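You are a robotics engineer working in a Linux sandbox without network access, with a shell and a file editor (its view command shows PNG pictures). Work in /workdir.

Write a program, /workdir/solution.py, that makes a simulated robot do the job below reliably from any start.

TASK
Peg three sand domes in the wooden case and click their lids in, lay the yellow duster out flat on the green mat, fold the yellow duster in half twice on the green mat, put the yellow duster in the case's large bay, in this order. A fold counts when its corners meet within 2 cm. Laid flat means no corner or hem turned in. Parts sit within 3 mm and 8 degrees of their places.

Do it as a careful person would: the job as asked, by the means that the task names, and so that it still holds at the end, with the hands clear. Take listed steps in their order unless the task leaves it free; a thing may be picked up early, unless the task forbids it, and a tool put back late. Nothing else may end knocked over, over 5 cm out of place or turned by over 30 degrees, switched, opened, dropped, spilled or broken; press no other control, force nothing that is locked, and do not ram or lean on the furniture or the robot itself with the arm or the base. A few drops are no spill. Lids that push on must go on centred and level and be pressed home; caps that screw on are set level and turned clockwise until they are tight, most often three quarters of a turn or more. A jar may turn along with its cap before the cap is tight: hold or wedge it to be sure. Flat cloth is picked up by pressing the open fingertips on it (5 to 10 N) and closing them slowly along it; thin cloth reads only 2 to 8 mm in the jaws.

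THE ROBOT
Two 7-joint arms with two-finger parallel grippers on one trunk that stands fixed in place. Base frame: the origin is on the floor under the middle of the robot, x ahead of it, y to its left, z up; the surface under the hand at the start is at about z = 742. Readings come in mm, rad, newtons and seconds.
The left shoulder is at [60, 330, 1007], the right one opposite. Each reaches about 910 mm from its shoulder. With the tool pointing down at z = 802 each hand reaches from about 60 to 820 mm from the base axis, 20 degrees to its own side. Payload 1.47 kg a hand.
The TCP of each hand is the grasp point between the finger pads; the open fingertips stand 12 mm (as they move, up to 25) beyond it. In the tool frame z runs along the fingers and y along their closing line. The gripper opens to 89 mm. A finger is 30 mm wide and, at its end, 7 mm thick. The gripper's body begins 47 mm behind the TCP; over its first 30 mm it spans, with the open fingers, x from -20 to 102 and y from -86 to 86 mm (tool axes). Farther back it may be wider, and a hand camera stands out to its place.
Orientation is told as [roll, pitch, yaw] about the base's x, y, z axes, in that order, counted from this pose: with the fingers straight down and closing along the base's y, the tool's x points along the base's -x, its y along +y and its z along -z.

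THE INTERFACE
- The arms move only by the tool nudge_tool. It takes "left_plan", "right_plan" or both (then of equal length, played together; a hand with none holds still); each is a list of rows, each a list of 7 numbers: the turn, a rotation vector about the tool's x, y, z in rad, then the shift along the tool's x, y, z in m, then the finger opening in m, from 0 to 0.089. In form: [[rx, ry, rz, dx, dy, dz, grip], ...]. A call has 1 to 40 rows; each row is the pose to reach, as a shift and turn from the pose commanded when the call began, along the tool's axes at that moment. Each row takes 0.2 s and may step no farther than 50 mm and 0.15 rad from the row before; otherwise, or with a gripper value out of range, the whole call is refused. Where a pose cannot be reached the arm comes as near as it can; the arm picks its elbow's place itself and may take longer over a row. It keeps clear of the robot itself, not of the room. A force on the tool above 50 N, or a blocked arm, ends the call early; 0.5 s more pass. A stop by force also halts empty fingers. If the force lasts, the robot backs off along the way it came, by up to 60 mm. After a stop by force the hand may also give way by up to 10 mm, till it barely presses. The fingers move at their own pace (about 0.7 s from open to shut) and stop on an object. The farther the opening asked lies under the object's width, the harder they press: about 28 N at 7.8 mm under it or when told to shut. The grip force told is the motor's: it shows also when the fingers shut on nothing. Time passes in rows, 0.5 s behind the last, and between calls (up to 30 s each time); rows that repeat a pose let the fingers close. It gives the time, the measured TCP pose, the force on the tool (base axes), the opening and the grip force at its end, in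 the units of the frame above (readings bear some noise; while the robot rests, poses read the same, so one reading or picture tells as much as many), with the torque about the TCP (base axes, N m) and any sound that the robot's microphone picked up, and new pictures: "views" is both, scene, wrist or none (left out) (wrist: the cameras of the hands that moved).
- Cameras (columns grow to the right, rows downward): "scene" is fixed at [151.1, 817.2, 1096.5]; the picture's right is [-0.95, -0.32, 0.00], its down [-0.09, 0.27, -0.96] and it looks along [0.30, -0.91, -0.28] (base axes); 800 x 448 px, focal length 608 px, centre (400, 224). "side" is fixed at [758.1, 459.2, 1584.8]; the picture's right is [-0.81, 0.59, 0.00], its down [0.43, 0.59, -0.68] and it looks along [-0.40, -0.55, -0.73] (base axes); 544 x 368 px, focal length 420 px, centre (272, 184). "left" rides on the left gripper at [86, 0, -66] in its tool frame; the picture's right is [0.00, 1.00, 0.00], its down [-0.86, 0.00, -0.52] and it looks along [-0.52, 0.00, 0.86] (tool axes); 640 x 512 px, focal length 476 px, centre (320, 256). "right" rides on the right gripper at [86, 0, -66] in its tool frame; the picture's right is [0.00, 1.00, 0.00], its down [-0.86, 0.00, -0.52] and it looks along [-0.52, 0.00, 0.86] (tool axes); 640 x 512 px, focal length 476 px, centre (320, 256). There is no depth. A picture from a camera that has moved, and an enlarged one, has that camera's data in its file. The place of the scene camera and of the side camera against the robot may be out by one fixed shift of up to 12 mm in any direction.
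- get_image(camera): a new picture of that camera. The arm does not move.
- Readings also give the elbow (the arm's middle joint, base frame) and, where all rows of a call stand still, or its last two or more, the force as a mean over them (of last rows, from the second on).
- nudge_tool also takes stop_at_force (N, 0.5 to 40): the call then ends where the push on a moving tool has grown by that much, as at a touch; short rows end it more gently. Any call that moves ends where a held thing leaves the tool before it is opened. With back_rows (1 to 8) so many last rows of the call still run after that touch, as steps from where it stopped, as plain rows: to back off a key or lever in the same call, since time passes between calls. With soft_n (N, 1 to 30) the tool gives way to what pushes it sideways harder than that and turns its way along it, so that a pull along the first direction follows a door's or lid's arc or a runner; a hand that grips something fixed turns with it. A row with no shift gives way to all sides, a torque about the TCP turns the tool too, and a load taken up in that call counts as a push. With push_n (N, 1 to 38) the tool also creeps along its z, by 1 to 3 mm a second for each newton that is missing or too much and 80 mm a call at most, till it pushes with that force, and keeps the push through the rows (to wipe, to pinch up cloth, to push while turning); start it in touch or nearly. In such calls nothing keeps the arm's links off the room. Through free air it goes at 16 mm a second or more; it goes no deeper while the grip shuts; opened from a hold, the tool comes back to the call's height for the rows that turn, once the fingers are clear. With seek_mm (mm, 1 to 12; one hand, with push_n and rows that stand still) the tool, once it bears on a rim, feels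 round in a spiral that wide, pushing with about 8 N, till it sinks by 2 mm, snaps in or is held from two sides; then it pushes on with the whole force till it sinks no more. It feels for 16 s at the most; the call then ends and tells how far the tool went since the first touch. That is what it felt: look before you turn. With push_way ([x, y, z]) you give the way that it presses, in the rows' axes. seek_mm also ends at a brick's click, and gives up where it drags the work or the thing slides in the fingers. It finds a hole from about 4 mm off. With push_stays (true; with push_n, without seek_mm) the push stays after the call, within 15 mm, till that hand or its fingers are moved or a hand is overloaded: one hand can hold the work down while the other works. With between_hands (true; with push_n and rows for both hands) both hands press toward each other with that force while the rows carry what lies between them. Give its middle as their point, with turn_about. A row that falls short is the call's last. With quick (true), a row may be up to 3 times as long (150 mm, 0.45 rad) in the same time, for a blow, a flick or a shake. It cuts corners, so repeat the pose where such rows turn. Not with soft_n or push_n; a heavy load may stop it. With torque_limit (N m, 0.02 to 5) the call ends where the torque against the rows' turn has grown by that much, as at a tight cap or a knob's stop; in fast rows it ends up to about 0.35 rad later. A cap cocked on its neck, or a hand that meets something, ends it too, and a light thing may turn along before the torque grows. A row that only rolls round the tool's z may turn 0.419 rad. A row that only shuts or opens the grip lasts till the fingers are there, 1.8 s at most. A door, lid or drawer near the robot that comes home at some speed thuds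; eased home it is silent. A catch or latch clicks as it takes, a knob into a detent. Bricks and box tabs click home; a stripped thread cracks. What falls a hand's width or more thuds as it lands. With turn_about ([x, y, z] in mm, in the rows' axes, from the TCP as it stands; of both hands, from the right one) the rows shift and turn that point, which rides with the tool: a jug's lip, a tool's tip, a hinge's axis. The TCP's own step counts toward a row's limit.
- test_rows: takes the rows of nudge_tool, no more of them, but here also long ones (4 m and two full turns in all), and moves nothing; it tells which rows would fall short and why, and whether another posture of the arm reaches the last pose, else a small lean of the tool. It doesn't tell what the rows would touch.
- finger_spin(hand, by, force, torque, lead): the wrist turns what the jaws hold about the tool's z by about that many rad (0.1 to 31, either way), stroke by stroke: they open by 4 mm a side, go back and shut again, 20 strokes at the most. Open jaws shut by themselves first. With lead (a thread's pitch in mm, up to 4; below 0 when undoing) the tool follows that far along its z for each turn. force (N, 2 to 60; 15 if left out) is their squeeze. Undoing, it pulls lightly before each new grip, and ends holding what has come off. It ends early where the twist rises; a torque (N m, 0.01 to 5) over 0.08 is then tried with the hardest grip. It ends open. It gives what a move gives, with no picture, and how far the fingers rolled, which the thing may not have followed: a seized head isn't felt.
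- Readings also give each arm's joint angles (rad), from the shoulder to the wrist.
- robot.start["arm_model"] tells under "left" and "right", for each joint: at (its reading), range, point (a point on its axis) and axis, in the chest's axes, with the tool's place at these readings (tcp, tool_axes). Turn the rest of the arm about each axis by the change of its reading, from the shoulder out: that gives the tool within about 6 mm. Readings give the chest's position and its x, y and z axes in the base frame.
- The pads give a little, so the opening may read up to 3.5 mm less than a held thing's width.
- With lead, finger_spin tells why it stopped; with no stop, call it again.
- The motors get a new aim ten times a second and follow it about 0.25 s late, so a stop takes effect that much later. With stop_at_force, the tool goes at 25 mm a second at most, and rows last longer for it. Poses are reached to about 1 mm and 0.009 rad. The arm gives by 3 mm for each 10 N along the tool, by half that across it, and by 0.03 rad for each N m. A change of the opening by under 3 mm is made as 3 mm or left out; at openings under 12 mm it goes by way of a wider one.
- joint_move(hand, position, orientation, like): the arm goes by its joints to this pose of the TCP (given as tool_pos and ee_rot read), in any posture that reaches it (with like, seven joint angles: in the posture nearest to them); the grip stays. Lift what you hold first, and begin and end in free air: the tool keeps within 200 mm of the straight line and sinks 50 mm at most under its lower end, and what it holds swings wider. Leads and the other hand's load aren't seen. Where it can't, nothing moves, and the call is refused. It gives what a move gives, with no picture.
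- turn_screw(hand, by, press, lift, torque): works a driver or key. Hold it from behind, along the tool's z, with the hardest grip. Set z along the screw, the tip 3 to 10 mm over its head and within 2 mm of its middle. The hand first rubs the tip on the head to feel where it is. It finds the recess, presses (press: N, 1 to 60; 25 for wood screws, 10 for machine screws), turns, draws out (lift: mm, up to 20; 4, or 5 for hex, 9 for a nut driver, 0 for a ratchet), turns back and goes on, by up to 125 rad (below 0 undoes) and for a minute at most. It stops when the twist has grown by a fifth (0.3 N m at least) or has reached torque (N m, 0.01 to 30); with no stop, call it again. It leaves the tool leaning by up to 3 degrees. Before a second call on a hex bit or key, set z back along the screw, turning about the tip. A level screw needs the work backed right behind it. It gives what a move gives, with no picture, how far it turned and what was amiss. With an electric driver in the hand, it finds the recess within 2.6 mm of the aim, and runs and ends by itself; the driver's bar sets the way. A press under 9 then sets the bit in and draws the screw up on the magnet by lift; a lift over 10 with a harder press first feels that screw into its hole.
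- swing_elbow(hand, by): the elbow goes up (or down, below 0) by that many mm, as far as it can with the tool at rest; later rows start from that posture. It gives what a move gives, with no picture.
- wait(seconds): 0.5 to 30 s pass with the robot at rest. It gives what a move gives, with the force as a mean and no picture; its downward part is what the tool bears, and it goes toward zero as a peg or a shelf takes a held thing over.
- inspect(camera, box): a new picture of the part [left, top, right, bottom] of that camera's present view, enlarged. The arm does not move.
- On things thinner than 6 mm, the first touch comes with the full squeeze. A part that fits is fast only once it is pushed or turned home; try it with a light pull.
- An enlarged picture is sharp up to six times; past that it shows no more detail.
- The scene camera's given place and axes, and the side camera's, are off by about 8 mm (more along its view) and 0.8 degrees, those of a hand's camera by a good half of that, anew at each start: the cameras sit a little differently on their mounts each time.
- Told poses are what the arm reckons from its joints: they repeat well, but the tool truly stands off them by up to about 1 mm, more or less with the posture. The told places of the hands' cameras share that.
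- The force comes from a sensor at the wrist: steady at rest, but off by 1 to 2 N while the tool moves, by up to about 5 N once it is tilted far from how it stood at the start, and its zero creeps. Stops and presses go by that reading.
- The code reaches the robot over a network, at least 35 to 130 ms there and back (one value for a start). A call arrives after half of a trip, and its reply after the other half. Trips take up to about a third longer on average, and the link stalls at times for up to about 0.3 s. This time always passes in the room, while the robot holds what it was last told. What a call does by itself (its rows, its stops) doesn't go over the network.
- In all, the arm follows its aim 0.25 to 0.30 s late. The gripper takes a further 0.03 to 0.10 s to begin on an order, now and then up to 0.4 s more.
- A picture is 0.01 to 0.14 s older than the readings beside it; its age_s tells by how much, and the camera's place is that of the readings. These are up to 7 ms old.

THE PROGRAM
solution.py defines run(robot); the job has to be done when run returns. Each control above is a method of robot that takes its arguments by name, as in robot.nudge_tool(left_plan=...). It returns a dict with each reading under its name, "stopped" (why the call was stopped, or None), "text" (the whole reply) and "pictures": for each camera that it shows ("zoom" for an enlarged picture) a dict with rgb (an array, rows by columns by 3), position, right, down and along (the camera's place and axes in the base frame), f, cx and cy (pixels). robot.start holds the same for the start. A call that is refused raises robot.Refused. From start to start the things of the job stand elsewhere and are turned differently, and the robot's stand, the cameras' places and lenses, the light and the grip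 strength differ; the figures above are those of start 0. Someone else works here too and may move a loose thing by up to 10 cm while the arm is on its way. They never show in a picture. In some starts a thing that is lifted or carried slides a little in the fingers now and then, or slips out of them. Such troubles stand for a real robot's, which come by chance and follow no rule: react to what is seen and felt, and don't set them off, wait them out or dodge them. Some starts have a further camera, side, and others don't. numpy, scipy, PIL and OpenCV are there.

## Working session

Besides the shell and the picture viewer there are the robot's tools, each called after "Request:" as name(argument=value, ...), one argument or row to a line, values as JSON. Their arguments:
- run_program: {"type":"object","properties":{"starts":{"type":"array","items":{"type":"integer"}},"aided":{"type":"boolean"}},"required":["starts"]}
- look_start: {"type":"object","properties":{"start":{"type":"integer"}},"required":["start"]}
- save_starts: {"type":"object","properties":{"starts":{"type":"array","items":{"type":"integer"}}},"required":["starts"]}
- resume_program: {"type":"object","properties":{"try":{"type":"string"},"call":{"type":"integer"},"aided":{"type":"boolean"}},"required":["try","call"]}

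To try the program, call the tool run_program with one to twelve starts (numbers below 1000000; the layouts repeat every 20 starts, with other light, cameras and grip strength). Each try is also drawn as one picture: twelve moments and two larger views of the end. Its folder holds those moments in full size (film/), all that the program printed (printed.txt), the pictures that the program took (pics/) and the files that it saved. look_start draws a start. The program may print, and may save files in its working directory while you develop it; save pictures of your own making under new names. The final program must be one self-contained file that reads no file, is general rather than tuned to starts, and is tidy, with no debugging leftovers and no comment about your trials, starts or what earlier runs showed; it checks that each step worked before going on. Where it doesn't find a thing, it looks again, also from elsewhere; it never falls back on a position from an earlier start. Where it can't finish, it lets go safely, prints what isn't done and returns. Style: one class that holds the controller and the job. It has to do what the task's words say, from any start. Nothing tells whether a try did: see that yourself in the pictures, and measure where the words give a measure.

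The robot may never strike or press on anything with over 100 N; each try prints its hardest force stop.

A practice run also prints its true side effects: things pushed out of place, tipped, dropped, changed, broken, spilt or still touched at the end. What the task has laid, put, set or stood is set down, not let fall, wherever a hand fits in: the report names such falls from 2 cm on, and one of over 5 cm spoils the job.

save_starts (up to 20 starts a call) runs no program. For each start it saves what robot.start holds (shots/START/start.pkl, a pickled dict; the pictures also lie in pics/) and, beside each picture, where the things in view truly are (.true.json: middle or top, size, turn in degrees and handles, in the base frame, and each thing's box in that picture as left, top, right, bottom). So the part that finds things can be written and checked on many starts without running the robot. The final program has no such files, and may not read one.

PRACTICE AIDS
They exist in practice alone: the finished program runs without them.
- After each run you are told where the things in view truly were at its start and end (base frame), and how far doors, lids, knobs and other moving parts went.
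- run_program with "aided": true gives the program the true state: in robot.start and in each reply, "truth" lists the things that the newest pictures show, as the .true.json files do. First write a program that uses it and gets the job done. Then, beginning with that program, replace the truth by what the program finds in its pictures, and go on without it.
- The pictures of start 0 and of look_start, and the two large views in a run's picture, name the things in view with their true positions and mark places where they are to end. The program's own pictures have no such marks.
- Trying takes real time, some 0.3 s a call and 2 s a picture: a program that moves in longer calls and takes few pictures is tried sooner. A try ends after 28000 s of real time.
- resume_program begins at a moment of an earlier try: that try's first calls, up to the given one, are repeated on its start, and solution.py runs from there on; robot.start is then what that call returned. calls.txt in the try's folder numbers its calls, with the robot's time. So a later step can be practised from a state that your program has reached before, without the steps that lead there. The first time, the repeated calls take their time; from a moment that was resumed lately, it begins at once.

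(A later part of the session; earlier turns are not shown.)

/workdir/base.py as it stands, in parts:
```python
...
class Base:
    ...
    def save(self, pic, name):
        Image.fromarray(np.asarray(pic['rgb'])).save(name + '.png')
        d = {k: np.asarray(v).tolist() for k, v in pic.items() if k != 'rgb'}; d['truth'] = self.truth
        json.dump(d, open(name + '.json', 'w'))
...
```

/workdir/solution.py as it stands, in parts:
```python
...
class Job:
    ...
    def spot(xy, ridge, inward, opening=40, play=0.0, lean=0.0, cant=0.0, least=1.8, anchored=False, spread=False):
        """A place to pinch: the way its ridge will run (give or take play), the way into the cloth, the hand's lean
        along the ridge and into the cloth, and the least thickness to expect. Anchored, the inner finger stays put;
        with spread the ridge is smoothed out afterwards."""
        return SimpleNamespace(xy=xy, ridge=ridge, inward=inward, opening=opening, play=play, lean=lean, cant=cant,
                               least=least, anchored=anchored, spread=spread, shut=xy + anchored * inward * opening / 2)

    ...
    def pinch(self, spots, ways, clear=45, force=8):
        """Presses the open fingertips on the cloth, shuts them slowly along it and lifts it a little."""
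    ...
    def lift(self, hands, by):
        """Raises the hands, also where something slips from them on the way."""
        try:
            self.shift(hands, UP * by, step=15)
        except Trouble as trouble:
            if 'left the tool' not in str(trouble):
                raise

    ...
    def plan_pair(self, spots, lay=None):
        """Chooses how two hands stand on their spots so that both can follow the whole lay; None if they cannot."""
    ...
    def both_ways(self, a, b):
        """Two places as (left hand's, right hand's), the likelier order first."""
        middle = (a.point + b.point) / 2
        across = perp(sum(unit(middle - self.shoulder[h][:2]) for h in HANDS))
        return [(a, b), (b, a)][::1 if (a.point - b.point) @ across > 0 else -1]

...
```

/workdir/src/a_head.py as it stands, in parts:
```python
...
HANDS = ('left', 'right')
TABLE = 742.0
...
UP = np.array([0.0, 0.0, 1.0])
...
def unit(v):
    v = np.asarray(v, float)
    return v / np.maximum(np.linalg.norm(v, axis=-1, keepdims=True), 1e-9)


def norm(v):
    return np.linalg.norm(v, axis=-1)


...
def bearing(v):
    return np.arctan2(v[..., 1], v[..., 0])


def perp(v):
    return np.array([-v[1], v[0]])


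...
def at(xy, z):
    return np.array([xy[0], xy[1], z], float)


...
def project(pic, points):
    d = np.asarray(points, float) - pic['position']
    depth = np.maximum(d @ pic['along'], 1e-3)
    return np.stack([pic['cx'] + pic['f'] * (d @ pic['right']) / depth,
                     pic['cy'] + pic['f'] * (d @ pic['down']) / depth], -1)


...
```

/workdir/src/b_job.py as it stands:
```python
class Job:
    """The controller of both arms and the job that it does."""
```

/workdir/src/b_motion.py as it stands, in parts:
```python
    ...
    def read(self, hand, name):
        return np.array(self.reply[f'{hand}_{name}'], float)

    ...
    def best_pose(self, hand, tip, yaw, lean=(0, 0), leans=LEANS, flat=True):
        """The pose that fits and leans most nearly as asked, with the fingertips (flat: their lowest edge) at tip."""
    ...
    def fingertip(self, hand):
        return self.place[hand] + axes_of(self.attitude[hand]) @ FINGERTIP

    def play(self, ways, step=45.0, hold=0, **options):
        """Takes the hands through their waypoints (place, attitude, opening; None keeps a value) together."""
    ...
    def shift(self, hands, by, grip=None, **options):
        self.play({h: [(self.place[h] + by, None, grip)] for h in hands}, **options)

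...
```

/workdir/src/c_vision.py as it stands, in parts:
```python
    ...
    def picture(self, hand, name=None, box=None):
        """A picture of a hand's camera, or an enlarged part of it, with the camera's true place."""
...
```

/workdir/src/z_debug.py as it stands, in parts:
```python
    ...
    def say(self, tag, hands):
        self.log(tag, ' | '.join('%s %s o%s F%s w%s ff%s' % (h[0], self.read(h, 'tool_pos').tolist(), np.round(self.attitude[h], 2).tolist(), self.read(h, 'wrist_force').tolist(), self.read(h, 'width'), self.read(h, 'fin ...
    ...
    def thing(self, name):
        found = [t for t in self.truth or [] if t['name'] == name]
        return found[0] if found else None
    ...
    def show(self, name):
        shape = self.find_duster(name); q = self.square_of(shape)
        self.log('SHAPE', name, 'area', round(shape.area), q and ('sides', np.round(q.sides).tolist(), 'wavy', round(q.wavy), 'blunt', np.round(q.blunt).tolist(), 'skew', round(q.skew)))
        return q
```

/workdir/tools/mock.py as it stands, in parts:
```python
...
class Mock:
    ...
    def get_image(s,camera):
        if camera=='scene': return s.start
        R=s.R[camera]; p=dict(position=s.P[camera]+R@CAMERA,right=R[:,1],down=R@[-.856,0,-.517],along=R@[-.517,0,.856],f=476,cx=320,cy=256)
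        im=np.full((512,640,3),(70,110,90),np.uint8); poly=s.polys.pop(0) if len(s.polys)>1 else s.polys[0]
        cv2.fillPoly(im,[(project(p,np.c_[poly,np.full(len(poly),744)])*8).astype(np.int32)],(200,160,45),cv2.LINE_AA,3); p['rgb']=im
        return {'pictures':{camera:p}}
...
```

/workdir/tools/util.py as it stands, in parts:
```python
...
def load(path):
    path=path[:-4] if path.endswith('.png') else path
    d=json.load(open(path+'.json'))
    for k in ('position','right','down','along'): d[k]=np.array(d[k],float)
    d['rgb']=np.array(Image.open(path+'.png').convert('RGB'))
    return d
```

View /workdir/tmp/a.png

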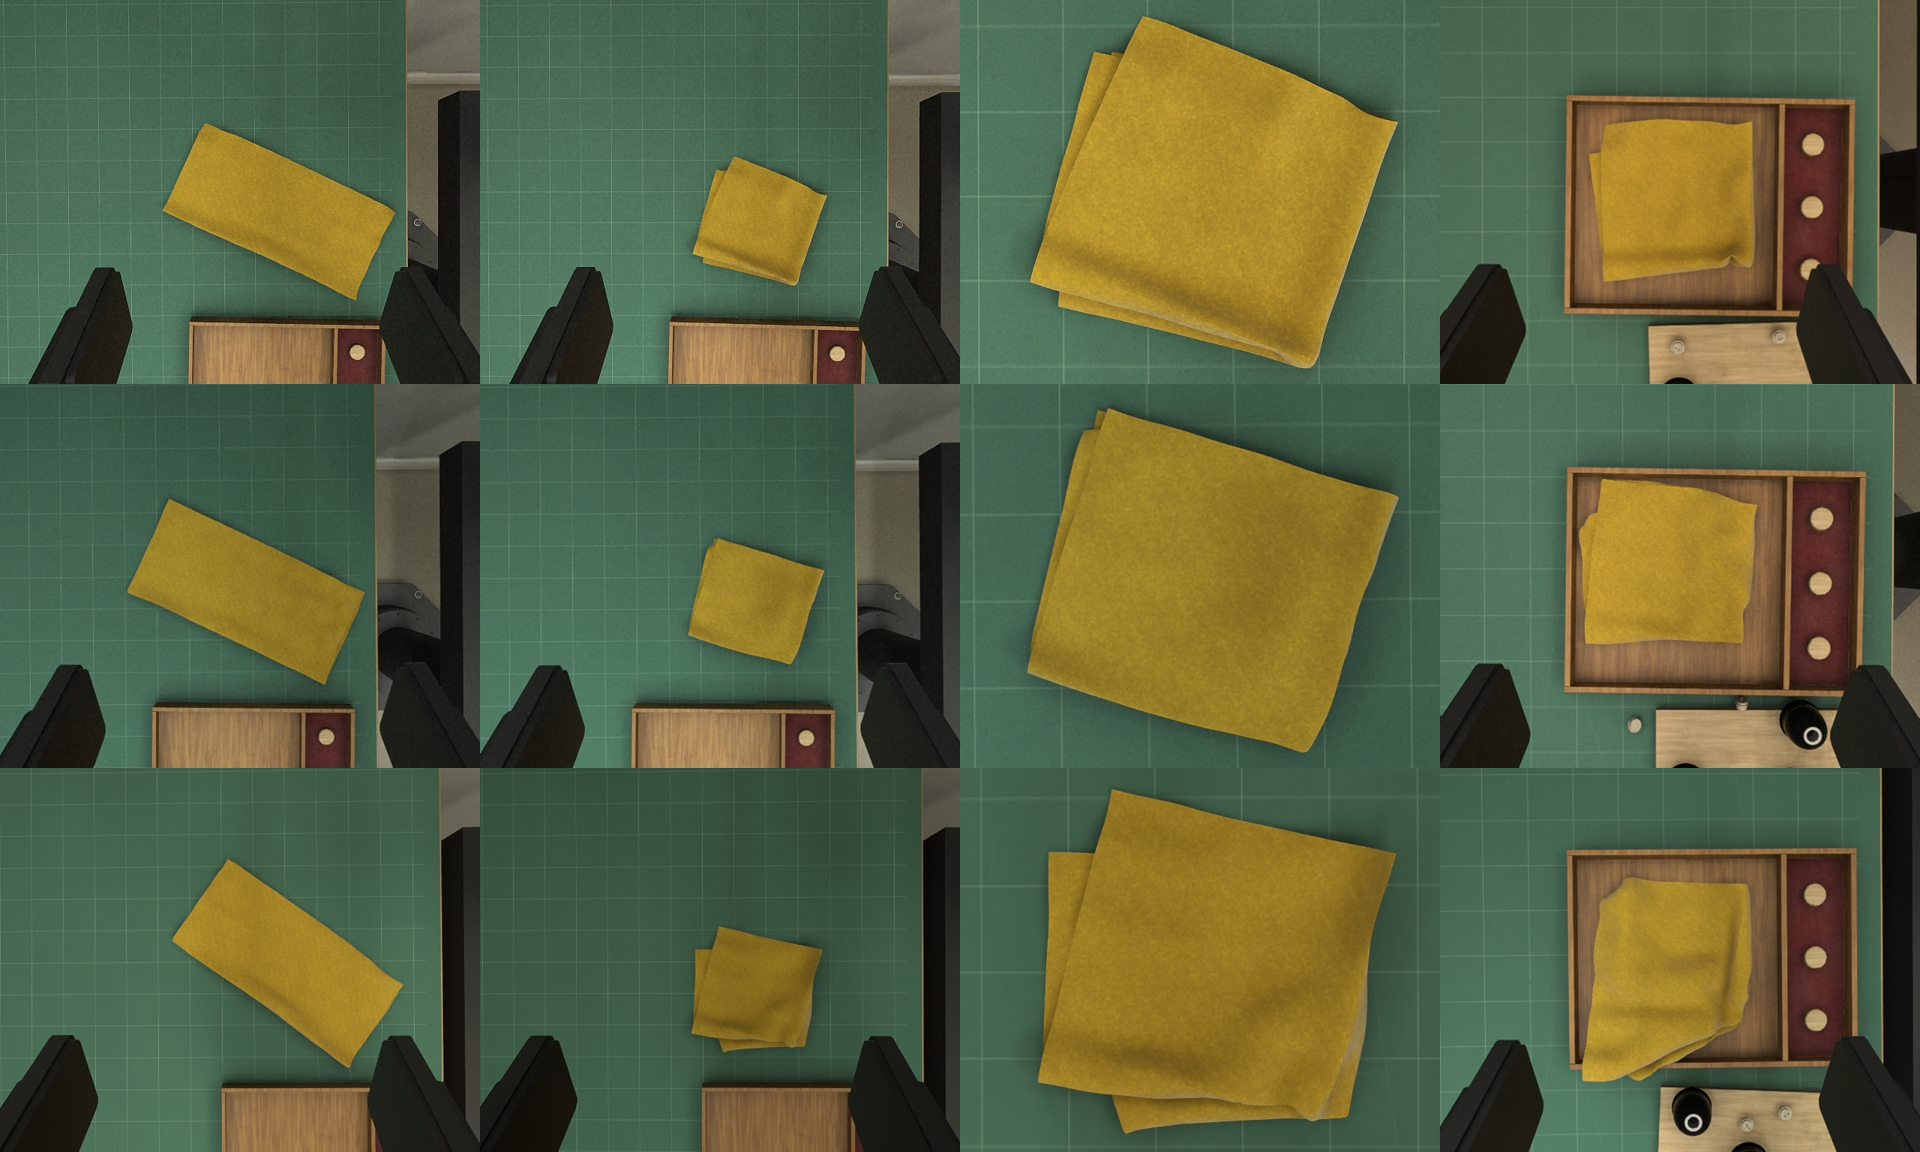

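```bash
cd /workdir; cat src/x_fold.py; cat src/d_0survey.py; grep -H -E "GAPS|SHAPE" runs/021_start*/log.txt | cut -c10-200; tail -n 60 runs/021_start26/calls.txt | cut -c1-150
```

```text
    def cloth_test(self):
        self.setup()
        self.mode = dict(film=False, stow=30)
        strip = self.show('fold1')
        ends, drag = self.second_fold(strip)
        for h in HANDS: self.picture(h, 'released')
        self.cloth_truth()
        self.show('fold2')
        across = unit(ends[0] - ends[1])
        spots = {h: self.spot(end, bearing(across), -drag, 30, lean=-0.15 * s, least=3.0) for h, end, s in zip(HANDS, ends, (1, -1))}
        plan = self.plan_pair(spots)
        self.travel({h: (*self.free_pose(h, p.place + UP * 45, p.attitude), 30) for h, p in plan.poses.items()}, 850)
        for h in HANDS: self.picture(h, 'again')
        self.picture('scene', 'again')


def run(robot):
    import traceback, io, contextlib
    job = Job(robot)
    with open('log.txt', 'w') as f, contextlib.redirect_stdout(f):
        try:
            job.cloth_test()
        except Exception:
            print(traceback.format_exc())
    print('real %.0f' % (time.time() - job.t0))

    # ------------------------------------------------------------------ finding the things

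    def mat_mask(self, pic):
        red, blue, light = self.tints(pic, 2.0)
        return ((abs(red) < 0.15) & (abs(blue) < 0.15) & (light > -0.8)).astype(np.uint8)

    def grid_pixels(self, pic):
        """Pixels on the lines of the mat's grid."""
        mat = cv2.erode(self.mat_mask(pic), np.ones((11, 11), np.uint8)) > 0
        smooth = cv2.GaussianBlur(np.log(pic['rgb'].astype(np.float32).mean(2) + 3), (0, 0), 1.5)
        xx, yy, xy = (cv2.Sobel(smooth, -1, *d) for d in ((2, 0), (0, 2), (1, 1)))
        ridge = np.hypot((xx - yy) / 2, xy) - (xx + yy) / 2
        pixels = np.argwhere(mat & (ridge > np.percentile(ridge[mat], 96)))[:, ::-1]
        return pixels[np.linspace(0, len(pixels) - 1, 1500).astype(int)]

    def calibrate(self, pics):
        """Finds how the cameras sit on the hands: all pictures must show one and the same square grid on the mat."""
        pixels = [self.grid_pixels(pic) for pic in pics]

        def on_mat(x):
            errors = dict(zip(HANDS, x[:12].reshape(2, 6)))
            return [on_plane(self.mounted(pic, errors[pic['hand']]), uv, TABLE) for pic, uv in zip(pics, pixels)]

        def off_grid(x):
            return wrap(local(np.concatenate(on_mat(x)), grid + x[12:] * [1, 1, 0.001]), GRID)

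        def wave(angle):
            return np.exp(2j * np.pi / GRID * local(first, np.r_[first.mean(0)[:2], angle])).mean(0)

        x = np.zeros(15)
        first = on_mat(x)[0]
        angle = max(np.arange(-0.8, 0.8, 0.01), key=lambda a: abs(wave(a)).sum())
        grid = np.r_[placed(np.angle(wave(angle)) * GRID / 2 / np.pi, np.r_[first.mean(0)[:2], angle]), angle]
        for gate in (14, 8, 4, 2.5, 2):
            off = abs(off_grid(x))
            on_line = (off < gate) & (off[:, ::-1] > gate)
            x = least_squares(lambda x: np.r_[off_grid(x)[on_line] / 2, x[:12] / np.tile(np.repeat([3, 5], 3), 2)], x,
                              loss='soft_l1', max_nfev=5).x
        self.log('CAL', np.round(x, 1).tolist(), np.round(np.median(abs(off_grid(x)).min(1).reshape(-1, 1500), 1), 2))  #dbg
        self.mounts = dict(zip(HANDS, x[:12].reshape(2, 6)))

    def plan_view(self, pic, layers, z, cell):
        """The places of a grid of cells at height z, and layers of a picture at these places (zero where unseen)."""
        middle = on_plane(pic, [pic['cx'], pic['cy']], z)
        steps = np.arange(-0.85, 0.85, cell / norm(middle - pic['position'])) * norm(middle - pic['position'])
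        places = middle + np.stack(np.meshgrid(steps, steps, [0], indexing='ij'), -1)[:, :, 0]
        pixels = project(pic, places).astype(np.float32)
        seen = self.in_view(pic, pixels)
        return places, np.stack([cv2.remap(layer.astype(np.float32), pixels, None, cv2.INTER_LINEAR) * seen for layer in layers], -1)

    def mat_corner(self, pics):
        """The near right corner of as much of the mat as the pictures show."""
        seen = []
        for pic in pics:
            mat = cv2.morphologyEx(self.mat_mask(pic), cv2.MORPH_OPEN, np.ones((15, 15), np.uint8))
            labels = cv2.connectedComponents(mat)[1]
            seen.append(on_plane(pic, np.argwhere(labels == np.bincount(labels[labels > 0]).argmax())[::7, ::-1], TABLE))
        return np.percentile(np.concatenate(seen)[:, :2], 0.02, axis=0)

    def find_box(self, pic, half, top, pattern, turn):
        """The pose of the box whose pattern (weights of wood and of maroon at its own places) fits the picture best,
        and how well it fits. The box is taken to lie beside the case, once that is known."""
        red, blue, _ = self.tints(pic)
        wood = (abs(red - 0.62) < 0.22) & (blue > -0.42)
        places, layers = self.plan_view(pic, [1.0 * wood - self.mat_mask(pic), red > 0.84], top - 4, 4.0)
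        if half is BOARD_HALF:
            layers[(abs(local(places, self.case)) < CASE_HALF + 10).all(-1)] = 0
        steps = np.arange(-55, 56) * 4.0
        around, best = np.stack(np.meshgrid(steps, steps, indexing='ij'), -1), (-1, None)
        for angle in np.arange(-turn / 2, turn / 2, 0.06):
            weights = np.stack(pattern(local(around, np.array([0, 0, angle]))), -1).astype(np.float32)
            scores = sum(cv2.filter2D(layers[..., k], -1, weights[..., k], borderType=cv2.BORDER_CONSTANT) for k in (0, 1))
            score = scores.max() / (abs(weights[..., 0]).sum() + np.maximum(weights[..., 1], 0).sum())
            if score > best[0]:
                best = score, np.r_[places.reshape(-1, 3)[scores.argmax(), :2], angle]
        return self.refine_box(pic, half, top, best[1]), best[0]

    def refine_box(self, pic, half, top, pose):
        """Draws the outline of a box that stands on the mat onto the picture's edges."""
        ways = np.repeat([[1, 0], [0, 1], [-1, 0], [0, -1]], 40, 0)
        points = (ways + ways[:, ::-1] * np.tile(np.linspace(-0.93, 0.93, 40), 4)[:, None]) * half
        mat = self.mat_mask(pic)
        for reach in (4, 3, 2, 1.5, 1, 1):
            xy, out = placed(points, pose), placed(ways, pose) - pose[:2]
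            facing = ((pic['position'][:2] - xy) * out).sum(1) > 0
            edge = np.c_[xy, np.where(facing, TABLE, top)]
            along = project(pic, edge + np.cross(UP, np.c_[out, 0 * facing])) - project(pic, edge)
            pixels, normals = project(pic, edge), unit(along) @ [[0, 1], [-1, 0]]
            scale = ((project(pic, edge + np.c_[out, 0 * facing]) - pixels) * normals).sum(1)
            off, weight = self.nearest_edges(pic, pixels, normals, reach * abs(scale).mean(), 1.0)
            beyond = (pixels + normals * (scale * 9)[:, None]).astype(np.float32)
            weight = weight * self.in_view(pic, pixels) * cv2.remap(mat, beyond[None], None, cv2.INTER_NEAREST)[0]
            rows = np.r_[np.c_[out, cross(xy - pose[:2], out), off / scale] * weight[:, None], np.diag([0.3, 0.3, 30, 0])]
            pose = pose + np.linalg.lstsq(rows[:, :3], rows[:, 3], rcond=None)[0]
        return pose

    def find_case(self, pic):
        def pattern(xy):
            body, near = ((abs(xy) < CASE_HALF + margin).all(-1) for margin in (0, 25))
            bay = (abs(xy - [PEG_OFFSET, 0]) < [PEG_BAY_HALF, BAY_HALF]).all(-1)
            return 1.0 * (body & ~bay) - (near & ~body), 4.0 * bay - 1.0 * (near & ~bay)

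        return self.find_box(pic, CASE_HALF, CASE_TOP, pattern, 2 * np.pi)

    def find_board(self, pic):
        def pattern(xy):
            body, near = ((abs(xy) < BOARD_HALF + margin).all(-1) for margin in (0, 30))
            return 2.0 * body - near, 0.0 * body

        return self.find_box(pic, BOARD_HALF, BOARD_TOP, pattern, np.pi)

    def spots_of(self, pic, layer, z, inner, outer, least):
        """The places on the mat round which a layer is higher at the inner radius than at the outer, on most sides;
        the strongest first."""
        places, view = self.plan_view(pic, [layer, np.ones_like(layer)], z, 1.0)
        view = cv2.GaussianBlur(view, (0, 0), 1.8)
        inside, around = (np.stack([np.roll(view, np.round(r * heading(a)).astype(int), (0, 1)) for a in np.arange(12) * np.pi / 6])
                          for r in (inner, outer))
        steps = np.sort((inside[..., 0] - around[..., 0]) * around[..., 1], 0)
        scores = steps[1:5].mean(0) * (places[..., 0] > self.mat[0] + 8)
        found = []
        while scores.max() > least:
            found.append(places.reshape(-1, 3)[scores.argmax()])
            scores[norm(places - found[-1]) < 1.2 * outer] = 0
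        return found

    def free_places(self, pic, room):
        """Places with so much bare mat all round them."""
        places, mat = self.plan_view(pic, [self.mat_mask(pic)], TABLE, 5.0)
        return places[5 * cv2.distanceTransform((mat[..., 0] > 0.5).astype(np.uint8), cv2.DIST_L2, 3) > room]

    def survey(self):
        """Looks at the mat from far and near with both hands, for the cameras' true places and the room to work in."""
        aims = {'left': at([430, 210], TABLE), 'right': at([490, -200], TABLE)}
        for h in HANDS:
            self.posture(h, *self.view_pose(h, aims[h], 560, -1.5 * np.pi))
        self.shift(HANDS, 0, grip=89)
        pics = [self.picture(h, 'A') for h in HANDS]
        self.mat = self.mat_corner(pics)
        self.case = self.find_case(pics[0])[0]
        self.travel({'left': (*self.view_pose('left', at(self.case[:2] + [0, 230], TABLE), 380, -np.pi), 89),
                     'right': (*self.view_pose('right', at([500, self.case[1] - 500], TABLE), 450, -np.pi), 89)})
        pics += [self.picture(h, 'B') for h in HANDS]
        self.mat = self.mat_corner(pics)
        self.wall = self.mat[1] - 30
        self.near_x = max(self.mat[0] + 25, 330 + 0.5 * max(0, self.wall + 620))
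        self.left_y = self.case[1] - 170
        for h, aside in zip(HANDS, (280, -300)):
            free = np.concatenate([self.free_places(pic, 60) for pic in pics if pic['hand'] == h])
            if len(free):
                aims[h] = free[norm(free[:, :2] - [520, self.case[1] + aside]).argmin()]
        for turn in (1.4, -1.4):
            self.travel({h: (*self.view_pose(h, aims[h], far, self.easy_yaw(h, aims[h]) + turn, CAMERA_TILT), 89)
                         for h, far in zip(HANDS, (190, 240))})
            pics += [self.picture(h, 'C') for h in HANDS]
        self.calibrate(pics)
        self.log('mat', np.round(self.mat), 'near', self.near_x)  #dbg

    def look_over(self, attempt=0):
        """Finds the case and the board from above, and the likely places of loose domes and lids.
        Later attempts look from elsewhere."""
        aside = np.array([0, 90]) + (attempt > 0) * 90 * heading(2.4 * attempt)
        for _ in range(3):
            pose = self.view_pose('left', at(self.case[:2] + aside, TABLE), 540, -1.5 * np.pi)
            self.travel({'left': (*pose, 89), 'right': self.rest_pose('right')}, 860)
            self.tidy_arm('left')
            pic = self.picture('left', 'over')
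            case, score = self.find_case(pic)
            if score > 0.6:
                break
            aside = np.array([0, 0]) if aside.any() else self.random.uniform(-150, 150, 2)
            self.case = case if score > 0.35 else self.case
        else:
            raise Trouble('the case is not to be seen')
        self.case = case
        board, score = self.find_board(pic)
        self.board = board if score > 0.45 else None
        self.free = self.free_places(pic, 50)
        red, blue, light = self.tints(pic)
        pale = (np.clip(blue / 0.35 + 0.85, 0, 1) * (light > 0.1) * (abs(red - 0.48) < 0.23)).astype(np.float32)
        domes = self.spots_of(pic, light + np.maximum(red - 0.4, 0) < -1.15, TABLE + 24, 14, 33, 0.2)
        lids = self.spots_of(pic, cv2.morphologyEx(pale, cv2.MORPH_OPEN, np.ones((3, 3))), TABLE + 10, 3, 11, 0.18)
        pegs = [self.peg(k) for k in range(3)]
        lids = [p for p in lids if all(norm(np.cross(p - d, unit(d - pic['position']))) > 24 for d in domes)
                and all(norm(p - peg) > 17 for peg in pegs)]
        domes = [p for p in domes if all(norm(p - peg) > 30 for peg, has in zip(pegs, self.pegged) if has)]
        self.loose = {'dome': domes, 'lid': lids}
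        self.log('OVER case', np.round(self.case, 2).tolist(), 'board', np.round(board, 2).tolist(), {k: [np.round(p[:2]).astype(int).tolist() for p in v] for k, v in self.loose.items()})  #dbg

    def peg(self, k):
        return at(placed([PEG_OFFSET, PEG_ROW[k]], self.case), PEG_TOP)
start20/log.txt: 231.9 SHAPE fold1 area 53796 ('sides', [341.0, 160.0, 342.0, 156.0], 'wavy', 4, 'blunt', [3.0, 6.0, 2.0, 4.0], 'skew', 9)
start20/log.txt: 231.9 GAPS fold1 [[8, 169, 5], [13, 163, 10], [-10, -169, 4], [-11, -162, 1]] max 338
start20/log.txt: 257.8 SHAPE fold2 area 29601 ('sides', [208.0, 177.0, 167.0, 158.0], 'wavy', 31, 'blunt', [5.0, 41.0, 0.0, 1.0], 'skew', 25)
start20/log.txt: 257.8 GAPS fold2 [[23, 15, 7], [-7, -23, 12], [-20, -27, 1], [4, 35, 1]] max 67
start21/log.txt: 207.7 SHAPE fold1 area 52748 ('sides', [338.0, 158.0, 338.0, 155.0], 'wavy', 4, 'blunt', [5.0, 4.0, 2.0, 1.0], 'skew', 4)
start21/log.txt: 207.7 GAPS fold1 [[1, 171, 5], [4, 162, 1], [-9, -167, 1], [5, -166, 1]] max 337
start21/log.txt: 233.8 SHAPE fold2 area 30583 ('sides', [193.0, 192.0, 176.0, 156.0], 'wavy', 26, 'blunt', [1.0, 33.0, 18.0, 4.0], 'skew', 7)
start21/log.txt: 233.8 GAPS fold2 [[-6, -35, 1], [21, 9, 1], [7, 29, 1], [-23, -3, 1]] max 65
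start21/log.txt: 282.1 GAPS bay [[2, -68, 7], [19, 46, 7], [-18, 90, 7], [-2, -69, 8]] max 160
start23/log.txt: 153.8 SHAPE fold1 area 55204 ('sides', [363.0, 168.0, 335.0, 154.0], 'wavy', 22, 'blunt', [4.0, 28.0, 1.0, 9.0], 'skew', 14)
start23/log.txt: 153.8 GAPS fold1 [[-11, -178, 1], [-7, -155, 3], [-4, 178, 12], [22, 156, 1]] max 356
start23/log.txt: 186.4 SHAPE fold2 area 27064 ('sides', [189.0, 161.0, 166.0, 152.0], 'wavy', 14, 'blunt', [11.0, 18.0, 14.0, 5.0], 'skew', 10)
start23/log.txt: 186.4 GAPS fold2 [[4, 12, 1], [-25, -11, 2], [17, 12, 14], [5, -12, 1]] max 50
start26/log.txt: 339.7 SHAPE fold1 area 52662 ('sides', [336.0, 160.0, 335.0, 155.0], 'wavy', 5, 'blunt', [4.0, 7.0, 1.0, 3.0], 'skew', 1)
start26/log.txt: 339.7 GAPS fold1 [[5, 163, 1], [-9, 166, 1], [3, -163, 5], [1, -167, 17]] max 333
start26/log.txt: 372.0 SHAPE fold2 area 28639 ('sides', [181.0, 180.0, 172.0, 154.0], 'wavy', 18, 'blunt', [3.0, 23.0, 9.0, 2.0], 'skew', 6)
start26/log.txt: 372.0 GAPS fold2 [[-9, -18, 1], [14, 10, 1], [4, 7, 1], [-9, 1, 1]] max 36
start26/log.txt: 417.3 GAPS bay [[-3, -15, 7], [14, 17, 10], [0, 1, 7], [-10, -2, 7]] max 36
start33/log.txt: 152.7 SHAPE fold1 area 53530 ('sides', [343.0, 159.0, 338.0, 157.0], 'wavy', 11, 'blunt', [6.0, 8.0, 2.0, 14.0], 'skew', 6)
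start33/log.txt: 152.7 GAPS fold1 [[-7, 173, 3], [5, 163, 5], [-2, -171, 4], [4, -165, 1]] max 345
start33/log.txt: 184.3 SHAPE fold2 area 30501 ('sides', [223.0, 185.0, 166.0, 158.0], 'wavy', 40, 'blunt', [3.0, 56.0, 3.0, 1.0], 'skew', 24)
start33/log.txt: 184.3 GAPS fold2 [[41, 18, 4], [-2, -38, 3], [-17, -35, 1], [-21, 55, 1]] max 95
start33/log.txt: 245.4 GAPS bay [[26, 11, 23], [-3, -30, 35], [5, -41, 7], [-27, 59, 7]] max 105
start34/log.txt: 206.7 SHAPE fold1 area 53782 ('sides', [332.0, 168.0, 313.0, 169.0], 'wavy', 14, 'blunt', [6.0, 17.0, 5.0, 3.0], 'skew', 6)
start34/log.txt: 206.7 GAPS fold1 [[6, -163, 10], [0, 150, 1], [-20, 163, 1], [14, -150, 1]] max 327
start34/log.txt: 235.7 SHAPE fold2 area 32405 ('sides', [222.0, 223.0, 145.0, 171.0], 'wavy', 32, 'blunt', [6.0, 46.0, 19.0, 4.0], 'skew', 9)
start34/log.txt: 235.7 GAPS fold2 [[-9, -27, 1], [-11, -46, 1], [39, 4, 1], [-19, 69, 1]] max 115
start34/log.txt: 278.7 GAPS bay [[-4, -26, 7], [-2, -46, 7], [-1, 4, 7], [6, 69, 7]] max 115
start35/log.txt: 325.4 SHAPE fold1 area 53318 ('sides', [330.0, 160.0, 340.0, 158.0], 'wavy', 5, 'blunt', [7.0, 3.0, 3.0, 2.0], 'skew', 1)
start35/log.txt: 325.4 GAPS fold1 [[4, -162, 1], [-1, -165, 1], [-9, 165, 3], [6, 161, 4]] max 330
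start35/log.txt: 357.2 SHAPE fold2 area 28627 ('sides', [197.0, 165.0, 168.0, 157.0], 'wavy', 17, 'blunt', [3.0, 20.0, 8.0, 1.0], 'skew', 4)
start35/log.txt: 357.2 GAPS fold2 [[-11, -4, 9], [2, 8, 5], [21, 8, 10], [-11, -12, 14]] max 38
start35/log.txt: 450.2 GAPS bay [[-14, 32, 7], [20, 15, 8], [20, -6, 14], [-28, -40, 7]] max 73
start37/log.txt: 303.1 SHAPE fold1 area 53325 ('sides', [340.0, 158.0, 339.0, 157.0], 'wavy', 3, 'blunt', [3.0, 3.0, 1.0, 1.0], 'skew', 7)
start37/log.txt: 303.1 GAPS fold1 [[5, 168, 10], [-4, 164, 1], [2, -167, 1], [-2, -165, 3]] max 336
start37/log.txt: 329.1 SHAPE fold2 area 27961 ('sides', [184.0, 161.0, 171.0, 156.0], 'wavy', 7, 'blunt', [2.0, 9.0, 5.0, 5.0], 'skew', 2)
start37/log.txt: 329.1 GAPS fold2 [[1, -4, 8], [12, 11, 1], [7, -3, 1], [-20, -4, 1]] max 36
start37/log.txt: 414.9 GAPS bay [[5, -14, 12], [25, 34, 7], [4, -16, 7], [-35, -4, 7]] max 72
154 299.4 s nudge_tool
155 304.0 s nudge_tool
156 305.0 s nudge_tool
157 306.4 s nudge_tool
158 308.5 s nudge_tool
159 309.9 s nudge_tool
160 313.3 s nudge_tool
161 313.4 s get_image
162 318.1 s nudge_tool
163 319.1 s nudge_tool
164 320.5 s nudge_tool
165 322.5 s nudge_tool
166 324.0 s nudge_tool
167 325.0 s nudge_tool
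168 328.8 s nudge_tool
169 330.0 s nudge_tool
170 332.5 s nudge_tool
171 333.4 s nudge_tool
172 335.1 s nudge_tool
173 336.3 s nudge_tool
174 339.7 s nudge_tool
175 339.8 s get_image
176 343.2 s nudge_tool
177 344.3 s nudge_tool
178 345.7 s nudge_tool
179 348.6 s nudge_tool
180 354.8 s nudge_tool
181 357.6 s nudge_tool
182 358.6 s nudge_tool
183 361.1 s nudge_tool
184 362.3 s nudge_tool
185 362.4 s get_image
186 362.7 s get_image
187 365.3 s nudge_tool
188 366.3 s nudge_tool
189 368.1 s nudge_tool
190 369.3 s nudge_tool
191 372.0 s nudge_tool
192 372.1 s get_image
193 372.4 s inspect
194 375.3 s nudge_tool
195 376.3 s nudge_tool
196 377.7 s nudge_tool
197 380.1 s nudge_tool
198 386.6 s nudge_tool
199 392.7 s nudge_tool
200 398.9 s nudge_tool
201 400.4 s nudge_tool
202 403.9 s nudge_tool
203 405.3 s nudge_tool
204 405.4 s get_image
205 405.8 s get_image
206 408.6 s nudge_tool
207 409.6 s nudge_tool
208 411.0 s nudge_tool
209 412.6 s nudge_tool
210 413.8 s nudge_tool
211 417.3 s nudge_tool
212 417.4 s get_image
213 420.1 s nudge_tool
```

```bash
cd /workdir; cat > tools/state.py <<'E'
"""state.py run-dirs... : writes src/y_state.py with what survey found in these tries"""
import sys, re, json, pickle, numpy as np
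S = {}
for d in sys.argv[1:]:
    log = open(d + '/log.txt').read()
    cal = json.loads(re.search(r'CAL (\[.*?\])', log).group(1))
    m = re.search(r'mat \[\s*(\S+)\s+(\S+?)\s*\] near (\S+)', log)
    case = json.loads(re.findall(r'OVER case (\[.*?\])', log)[-1])
    first = json.loads(open(d + '/track.txt').readline())
    S[d.split('/')[-1]] = dict(cal=cal[:12], mat=[float(m.group(1)), float(m.group(2))], near=float(m.group(3)), case=case)
st = pickle.load(open('shots/0/start.pkl', 'rb'))
open('src/y_state.py', 'w').write('    STATES = %r\n    MODEL = %r\n' % (S, json.loads(json.dumps(st['arm_model'], default=lambda a: np.asarray(a).tolist()))))
E
python3 tools/state.py runs/021_start{20,21,23,26,33,34,35,37}; cut -c1-600 src/y_state.py
sed -n 125,160p src/b_motion.py
for s in 20 21 23 26 33 34 35 37; do t=$(grep -E " FLAT" runs/021_start$s/log.txt | awk '{print $1}'); t2=$(grep -E "SHAPE fold1" runs/021_start$s/log.txt | awk '{print $1}'); echo $s flat $(grep -E " $t s nudge" runs/021_start$s/calls.txt) / fold1 $(grep -E " $t2 s nudge" runs/021_start$s/calls.txt) $(grep -E "OVER case" runs/021_start$s/log.txt | cut -c1-50); done; cat tools/mock.py | head -80
```

```text
    STATES = {'021_start20': {'cal': [2.9, -2.0, 9.7, 10.4, 2.1, 3.0, 3.6, 6.9, 0.2, -13.9, 0.4, 5.2], 'mat': [189.0, -602.0], 'near': 330.0, 'case': [390.32, 51.23, -0.0]}, '021_start21': {'cal': [-0.4, -1.5, 2.1, -8.7, 5.9, 7.9, 4.1, -0.4, 0.4, 1.1, -12.5, -0.0], 'mat': [197.0, -610.0], 'near': 330.0, 'case': [389.37, 49.31, 0.0]}, '021_start23': {'cal': [1.4, 4.6, 2.7, -0.2, -0.3, -3.9, 4.7, -3.7, 3.4, 3.3, -8.9, 7.8], 'mat': [188.0, -510.0], 'near': 369.9152364411365, 'case': [388.62, 150.36, 0.0]}, '021_start26': {'cal': [5.9, 0.3, -0.1, -3.1, 2.8, -0.6, -4.7, -4.2, -13.2, -6.4, -4.3, 1.7
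    MODEL = {'left': {'at': [0.08692, 0.09774, 0.39706, 1.79559, -0.03979, 1.25681, -2.64714], 'range': [[-3.05433, 3.05433], [-2.02458, 2.05949], [-3.05433, 3.05433], [-0.05236, 3.15905], [-3.05433, 3.05433], [-1.65806, 3.10669], [-3.05433, 3.05433]], 'point': [[60.0, 330.0, 0.0], [60.0, 330.0, 0.0], [88.5, 327.5, 291.6], [134.7, 303.1, 286.9], [444.0, 139.9, 254.5], [444.0, 139.9, 254.5], [510.8, 103.8, 157.4]], 'axis': [[0.0, 0.0, -1.0], [0.0868, 0.9962, 0.0], [-0.0973, 0.0085, -0.9952], [0.4634, 0.8853, -0.0378], [-0.8369, 0.4513, 0.3096], [0.4747, 0.8802, 0.0001], [0.0006, -0.0005, 1.0]],
        room, (low, high) = np.full(len(joints), np.inf), self.links[hand].range.T
        for (a, u), (b, v) in zip([(self.place[hand], self.attitude[hand])] + way, way):
            for s in np.linspace(0, 1, 2 + int(norm(b - a) / 30 + norm(v - u) / 0.15))[1:]:
                joints, elbow = self.reach(hand, joints, a + s * (b - a), axes_of(u + s * (v - u)))
                room = np.min([room, elbow[:, 1] - self.wall - 140, elbow[:, 2] - TABLE - 220, abs(elbow[:, 1]) - 60,
                               15 + 100 * np.minimum(joints - low, high - joints).min(1)], 0)
        return room

    # ------------------------------------------------------------------ motion

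    def mind_elbow(self, hand, way):
        """Swivels an arm about its resting hand where the posture that it has leaves too little room on that way."""
        place, axes = self.place[hand], axes_of(self.attitude[hand])
        postures = [self.read(hand, 'joint angles')[None]]
        if self.elbow_room(hand, postures[0], way)[0] > 18:
            return
        for sign in (1, -1):
            onward = sign * np.eye(7)[0]
            for _ in range(12):
                free = np.linalg.svd(self.chain(hand, postures[-1])[3][0])[2][-1]
                onward = free * np.sign(free @ onward)
                postures.append(self.reach(hand, postures[-1] + 0.2 * onward, place, axes)[0])
            postures.reverse()
        postures = np.concatenate(postures)
        room = self.elbow_room(hand, postures, way)
        room = np.minimum(room[1:-1], (room[:-2] + room[2:]) / 2)
        steps = int(np.argmax(np.minimum(room, 35) - 0.7 * abs(np.arange(-11, 12)))) - 11
        self.log('elbow', hand, steps, np.round(room[[11, 11 + steps]]))  #dbg
        for k in np.linspace(0, steps, 1 + (abs(steps) + 2) // 3)[1:]:
            self.move_joints(hand, place, axes, postures[12 + round(k)])
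        if steps: self.log('   joints off', np.round(self.read(hand, 'joint angles') - postures[12 + steps], 2).tolist())  #dbg

    def sync(self, hand, rewind=False):
        """Takes the measured pose for the commanded one; with rewind, the yaw's whole turns come from the joints."""
        self.place[hand] = self.read(hand, 'tool_pos')
        if rewind:
20 flat 99 206.8 s nudge_tool / fold1 113 231.9 s nudge_tool 31.0 OVER case [390.32, 51.23, -0.0] board [373.
21 flat 95 180.3 s nudge_tool / fold1 109 207.7 s nudge_tool 30.1 OVER case [389.37, 49.31, 0.0] board [349.4
23 flat 67 124.8 s nudge_tool / fold1 81 153.8 s nudge_tool 31.0 OVER case [388.62, 150.36, 0.0] board [374.
26 flat 160 313.3 s nudge_tool / fold1 174 339.7 s nudge_tool 28.5 OVER case [439.66, 0.68, 0.0] board [403.95
33 flat 65 124.1 s nudge_tool / fold1 79 152.7 s nudge_tool 27.2 OVER case [489.41, 50.45, -0.0] board [454.
34 flat 94 178.0 s nudge_tool / fold1 108 206.7 s nudge_tool 28.9 OVER case [439.69, 199.42, -0.0] board [410
35 flat 167 293.2 s nudge_tool / fold1 183 325.4 s nudge_tool 26.8 OVER case [540.14, 200.76, 0.0] board [505.
37 flat 150 274.6 s nudge_tool / fold1 164 303.1 s nudge_tool 27.6 OVER case [491.23, 52.13, -0.0] board [456.
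import sys,pickle,copy,time; sys.path[:0]=['/workdir','/workdir/tools']
from solution import *; from kin import Kin
class Mock:
    class Refused(Exception): pass
    def __init__(s,k):
        s.start=pickle.load(open(f'/workdir/shots/{k}/start.pkl','rb')); s.start['truth']=json.load(open(f'/workdir/shots/{k}/pics/000_scene.true.json'))['things']
        s.r=copy.copy(s.start); s.job=None; s.worst=0; s.gap=1e9
        s.P={h:np.array(s.r[h+'_tool_pos']) for h in HANDS}; s.R={h:Rotation.from_euler('xyz',s.r[h+'_ee_rot']).as_matrix()@DOWN for h in HANDS}
        s.K={h:Kin(s.start,h) for h in HANDS}; s.q={h:np.array(s.r[h+'_joint angles']) for h in HANDS}; s.marg=1e9
    def out(s):
        s.r=copy.copy(s.r)
        for h in HANDS:
            s.r[h+'_tool_pos']=s.P[h].round(1).tolist(); s.r[h+'_ee_rot']=Rotation.from_matrix(s.R[h]@DOWN).as_euler('xyz').tolist()
            s.r[h+'_joint angles']=s.q[h]; s.r[h+'_elbow']=s.K[h].fk(s.q[h])[2][3]
        s.r['text']=''; return s.r
    def nudge_tool(s,left_plan=None,right_plan=None,**kw):
        tr={}
        for h,pl in zip(HANDS,(left_plan,right_plan)):
            if pl is None: continue
            pl=np.array(pl); assert 1<=len(pl)<=40
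            k=3 if kw.get('quick') else 1
            assert norm(np.diff(np.r_[[[0,0,0]],pl[:,3:6]],axis=0)).max()<=0.05*k
            Rs=Rotation.from_rotvec(np.r_[[[0,0,0]],pl[:,:3]]); assert (Rs[:-1].inv()*Rs[1:]).magnitude().max()<=0.15*k
            assert 0<=pl[:,6].min() and pl[:,6].max()<=0.089
            Ps=s.P[h]+pl[:,3:6]@s.R[h].T*1000; Ms=s.R[h]@Rs[1:].as_matrix()
            y=s.job.attitude[h][0]; os=[]
            for M in Ms: os.append(attitude_of(M,y)); y=os[-1][0]
            m=s.job.misfit(h,Ps,np.array(os))
            if m.max()>12:
                i=m.argmax(); a=s.job.arm(h,Ps[i:i+1],np.array(os[i:i+1])); print('   MISFIT',h,round(m.max()),Ps[i].round(),os[i].round(2),'span',a.span.round(),'bend',a.bend.round(2),'roll',a.roll.round(2),'wall',s.job.wall_shortfall(h,a).round(),kw)
            w=(1e9,); lim=(1e9,)
            for P,M,o in zip(Ps,Ms,os):
                s.q[h]=s.K[h].ik(s.q[h],P,M,n=3); J=s.K[h].fk(s.q[h])[2]
                w=min(w,(J[3,1]-s.job.wall,P.round().tolist(),o.round(1).tolist(),s.q[h].round(2).tolist()))
                lim=min(lim,(min((s.q[h]-s.K[h].rng[:,0]).min(),(s.K[h].rng[:,1]-s.q[h]).min()),P.round().tolist(),s.q[h].round(2).tolist()))
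            if h=='right':
                s.marg=min(s.marg,w[0])
                if w[0]<146: print('   WALL',round(w[0]),*w[1:])
            if lim[0]<0.03: print('   LIMIT',h,*lim[1:])
            tr[h]=[SimpleNamespace(place=p,attitude=o) for p,o in zip(Ps,os)]
            s.P[h],s.R[h]=Ps[-1],Ms[-1]; g=pl[-1,6]*1000
            s.r[h+'_width']=max(g,4); s.r[h+'_finger_force']=20 if g<1.6 else 0
        n=len(next(iter(tr.values())))
        for h in HANDS: tr.setdefault(h,[SimpleNamespace(place=s.P[h],attitude=s.job.attitude[h])]*n)
        g=[s.job.arms_gap(a,b) for a,b in zip(tr['left'],tr['right'])]
        if min(g)<-5: i=int(np.argmin(g)); print('   GAP',round(min(g)),tr['left'][i].place.round(),tr['right'][i].place.round(),kw)
        s.r['t']+=0.2*n+0.5
        return s.out()
    def joint_move(s,hand,position,orientation,like):
        s.P[hand]=np.array(position); s.R[hand]=Rotation.from_euler('xyz',orientation).as_matrix()@DOWN; s.q[hand]=s.K[hand].near(np.array(like),s.P[hand],s.R[hand]); return s.out()
    def get_image(s,camera):
        if camera=='scene': return s.start
        R=s.R[camera]; p=dict(position=s.P[camera]+R@CAMERA,right=R[:,1],down=R@[-.856,0,-.517],along=R@[-.517,0,.856],f=476,cx=320,cy=256)
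        im=np.full((512,640,3),(70,110,90),np.uint8); poly=s.polys.pop(0) if len(s.polys)>1 else s.polys[0]
        cv2.fillPoly(im,[(project(p,np.c_[poly,np.full(len(poly),744)])*8).astype(np.int32)],(200,160,45),cv2.LINE_AA,3); p['rgb']=im
        return {'pictures':{camera:p}}
def rect(c,a,l,w): return np.array([c+heading(a)*i*l/2+perp(heading(a))*k*w/2 for i,k in((1,1),(-1,1),(-1,-1),(1,-1))])
if __name__=='__main__':
  import os; os.chdir('/workdir/tmp')
  for k in map(int,sys.argv[1:]):
    m=Mock(k); j=Job(m); m.job=j; j.say=lambda *a:None; j.keep=lambda *a:None; j.cloth_truth=lambda:None
    c=j.thing('wooden case')['centre']; j.mock=1; x0=max(c[0]-166,330+0.5*max(0,c[1]-70)); yl=c[1]-170; d=np.array(j.thing('yellow duster')['centre'][:2]); o=np.array([x0,yl])
    dr=-perp(heading(2.45))
    m.polys=[d+np.array([[-130,0],[-30,-60],[90,-50],[130,10],[0,60]]), o+np.array([[80,-70],[40,-180],[290,-390],[150,-100]]),
      o+np.array([[5,10],[5,-400],[100,-380],[270,-170]]), o+np.array([[280,-20],[250,0],[10,0],[10,-325],[250,-325],[320,-250]]),
      *[o+np.array([[310,0],[15,0],[0,-15],[0,-325],[310,-325]])+[x,0] for x in (0,75,0)], o+np.array([[280,-20],[250,0],[10,0],[10,-325],[250,-325],[320,-250]]), rect(o+[160,-165],0,316,334),
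      rect(o+[130,-130],2.8,320,160), rect(o+[60,-75]+heading(-.25)*75,-.25,160,160)]
    print('=====',k,c); j.case=np.r_[c[:2],0.]; j.mat=j.case[:2]-[191,660]; j.wall=j.mat[1]-30; j.near_x=x0; j.left_y=yl; j.zoom=lambda *a:None; j.gaps=lambda *a:None; j.picture0=j.picture; j.picture=lambda h,*a:None if a and a[0]=='hang' else j.picture0(h,*a); j.mode=dict(force=8,force2=8,tuck=5,ridge=os.environ.get('R','across'),opening=40,least2=1.8,open2=40,parts=12, film=False, rounds=11, b1=4, b2=3, inset=24, stow=40, out=4, cant=0.08, anchored=True); j.posture('left',*j.rest_pose('left')[:2]); j.posture('right',*j.rest_pose('right')[:2]); t=time.time(); j.cloth_test(); print('cpu',time.time()-t,'margin',m.marg)
```

```bash
cd /workdir; cat >> src/z_debug.py <<'E'

    def setup(self, name):
        s = self.STATES[name]
        self.mounts = dict(zip(HANDS, np.array(s['cal']).reshape(2, 6)))
        self.mat, self.near_x, self.case = np.array(s['mat']), s['near'], np.array(s['case'])
        self.wall, self.left_y = self.mat[1] - 30, self.case[1] - 170

    def peek(self, aim, half, name, camera='scene'):
        if not hasattr(self, 'fixed'):
            self.fixed = {k: np.array(v) for k, v in self.robot.get_image(camera=camera)['pictures'][camera].items() if k in ('position', 'right', 'down', 'along', 'f', 'cx', 'cy')}
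        c = project(self.fixed, aim); size = np.array([1.5, 1]) * half * self.fixed['f'] / norm(aim - self.fixed['position'])
        c = np.clip(c, size, np.array([800, 448]) - size)
        told = self.robot.inspect(camera=camera, box=[int(v) for v in (*(c - size), *(c + size))])['pictures']['zoom']
        self.shots += 1
        Image.fromarray(np.asarray(told['rgb'])).save('p%02d_%s.png' % (self.shots, name))

    def true_corners(self, tag, name=None):
        self.picture('right', name)
        if name: self.picture('left', name)
        c = np.array(self.thing('yellow duster')['own_corners'])
        self.log('  TRUE', tag, np.round(c - UP * TABLE).astype(int).tolist())
        return c
E
cat > tools/build.sh <<'E'
#!/bin/bash
# build.sh experiment-file
cd /workdir/src; cat a_head.py a_solid.py b_job.py b_motion.py c_vision.py c_fit.py $(ls d_*.py 2>/dev/null) $(ls e_*.py) z_debug.py y_state.py $1 > ../solution.py; python3 -c "import ast;ast.parse(open('/workdir/solution.py').read())"
E
cat > src/x_scoop.py <<'E'

    def test(self):
        self.setup('021_start33')
        self.mode = dict(film=False, force=8, tuck=5)
        square = self.show('flat')
        k = int(np.argmax((square.corners + np.roll(square.corners, -1, 0)) @ [-1, 0]))
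        c = np.roll(square.corners, -k, 0)
        inward = perp(unit(c[1] - c[0]))
        left, right = self.both_ways(*(SimpleNamespace(point=p) for p in c[:2]))[0]
        across = unit(left.point - right.point)
        w, out, inset = 30, 4, 18
        spots = {h: self.spot(end.point - s * across * inset + inward * (w / 2 - out), bearing(across), inward, w, cant=0.04, least=1.0, anchored=True, spread=True)
                 for h, end, s in (('left', left, 1), ('right', right, -1))}
        plan = self.plan_pair(spots)
        self.true_corners('before')
        self.pinch(spots, plan.ways)
        self.true_corners('scooped', 'scooped'); self.peek(self.fingertip('left'), 50, 'scooped')
        yaws = {h: plan.ways[h][0].attitude[0] for h in HANDS}
        held = {h: self.fingertip(h)[:2] for h in HANDS}
        L = square.sides[(k + 1) % 2::2].mean()

        def go(points, **o):
            ways = {h: [self.best_pose(h, at(p[h], z), yaws[h]) for p, z in points] for h in HANDS}
            self.play({h: [(p.place, p.attitude, None) for p in ways[h]] for h in HANDS}, **o)

        apex = {h: held[h] + inward * 30 for h in HANDS}
        go([(apex, TABLE + L / 2 - 10)], step=25, hold=1)
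        t = self.true_corners('apex', 'apex'); self.peek(self.fingertip('left') + [70, 0, -70], 120, 'apex')
        far = t[np.argsort(t[:, 2])[:2], :2]; far = far[np.argsort(-far @ across)]
        flap = 22
        end = {h: far[i] - s * across * inset - inward * flap for i, (h, s) in enumerate(zip(HANDS, (1, -1)))}
        mid = (end['left'] + end['right']) / 2; way = unit(end['left'] - end['right']); span = norm(held['left'] - held['right'])
        self.log('span', span, 'far', norm(end['left'] - end['right']))
        end = {h: mid + s * way * span / 2 for h, s in zip(HANDS, (1, -1))}
        go([({h: end[h] - inward * 60 for h in HANDS}, TABLE + 85), ({h: end[h] - inward * 15 for h in HANDS}, TABLE + 30)], step=20)
        self.true_corners('near', 'near'); self.peek(self.fingertip('left') + [-50, 0, 0], 80, 'near')
        go([(end, TABLE + 9)], step=10, hold=1)
        self.say('end', HANDS)
        self.true_corners('end', 'end'); self.peek(self.fingertip('left') + [-20, 0, 0], 50, 'end')
        self.play({h: [(self.place[h] + at(inward * v / 2, 0), None, v) for v in (14, 24, 34)] for h in HANDS}, hold=1)
        self.true_corners('open', 'open'); self.peek(self.fingertip('left') + [-20, 0, 0], 50, 'open')
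        self.shift(HANDS, at(inward * 30, 0), step=10)
        self.true_corners('swept', 'swept'); self.peek(self.fingertip('left') + [-40, 0, 0], 50, 'swept')
        self.lift(HANDS, 45)
        self.show('fold1')


def run(robot):
    import traceback, io, contextlib
    if 'arm_model' not in robot.start:
        print('no model', list(robot.start)); robot.start['arm_model'] = Job.MODEL
    job = Job(robot)
    with open('log.txt', 'w') as f, contextlib.redirect_stdout(f):
        try:
            job.test()
        except Exception:
            print(traceback.format_exc())
    print('real %.0f' % (time.time() - job.t0))
E
tools/build.sh x_scoop.py; ls runs | tail -3
```

```text
021_start35
021_start37
021_start38
```

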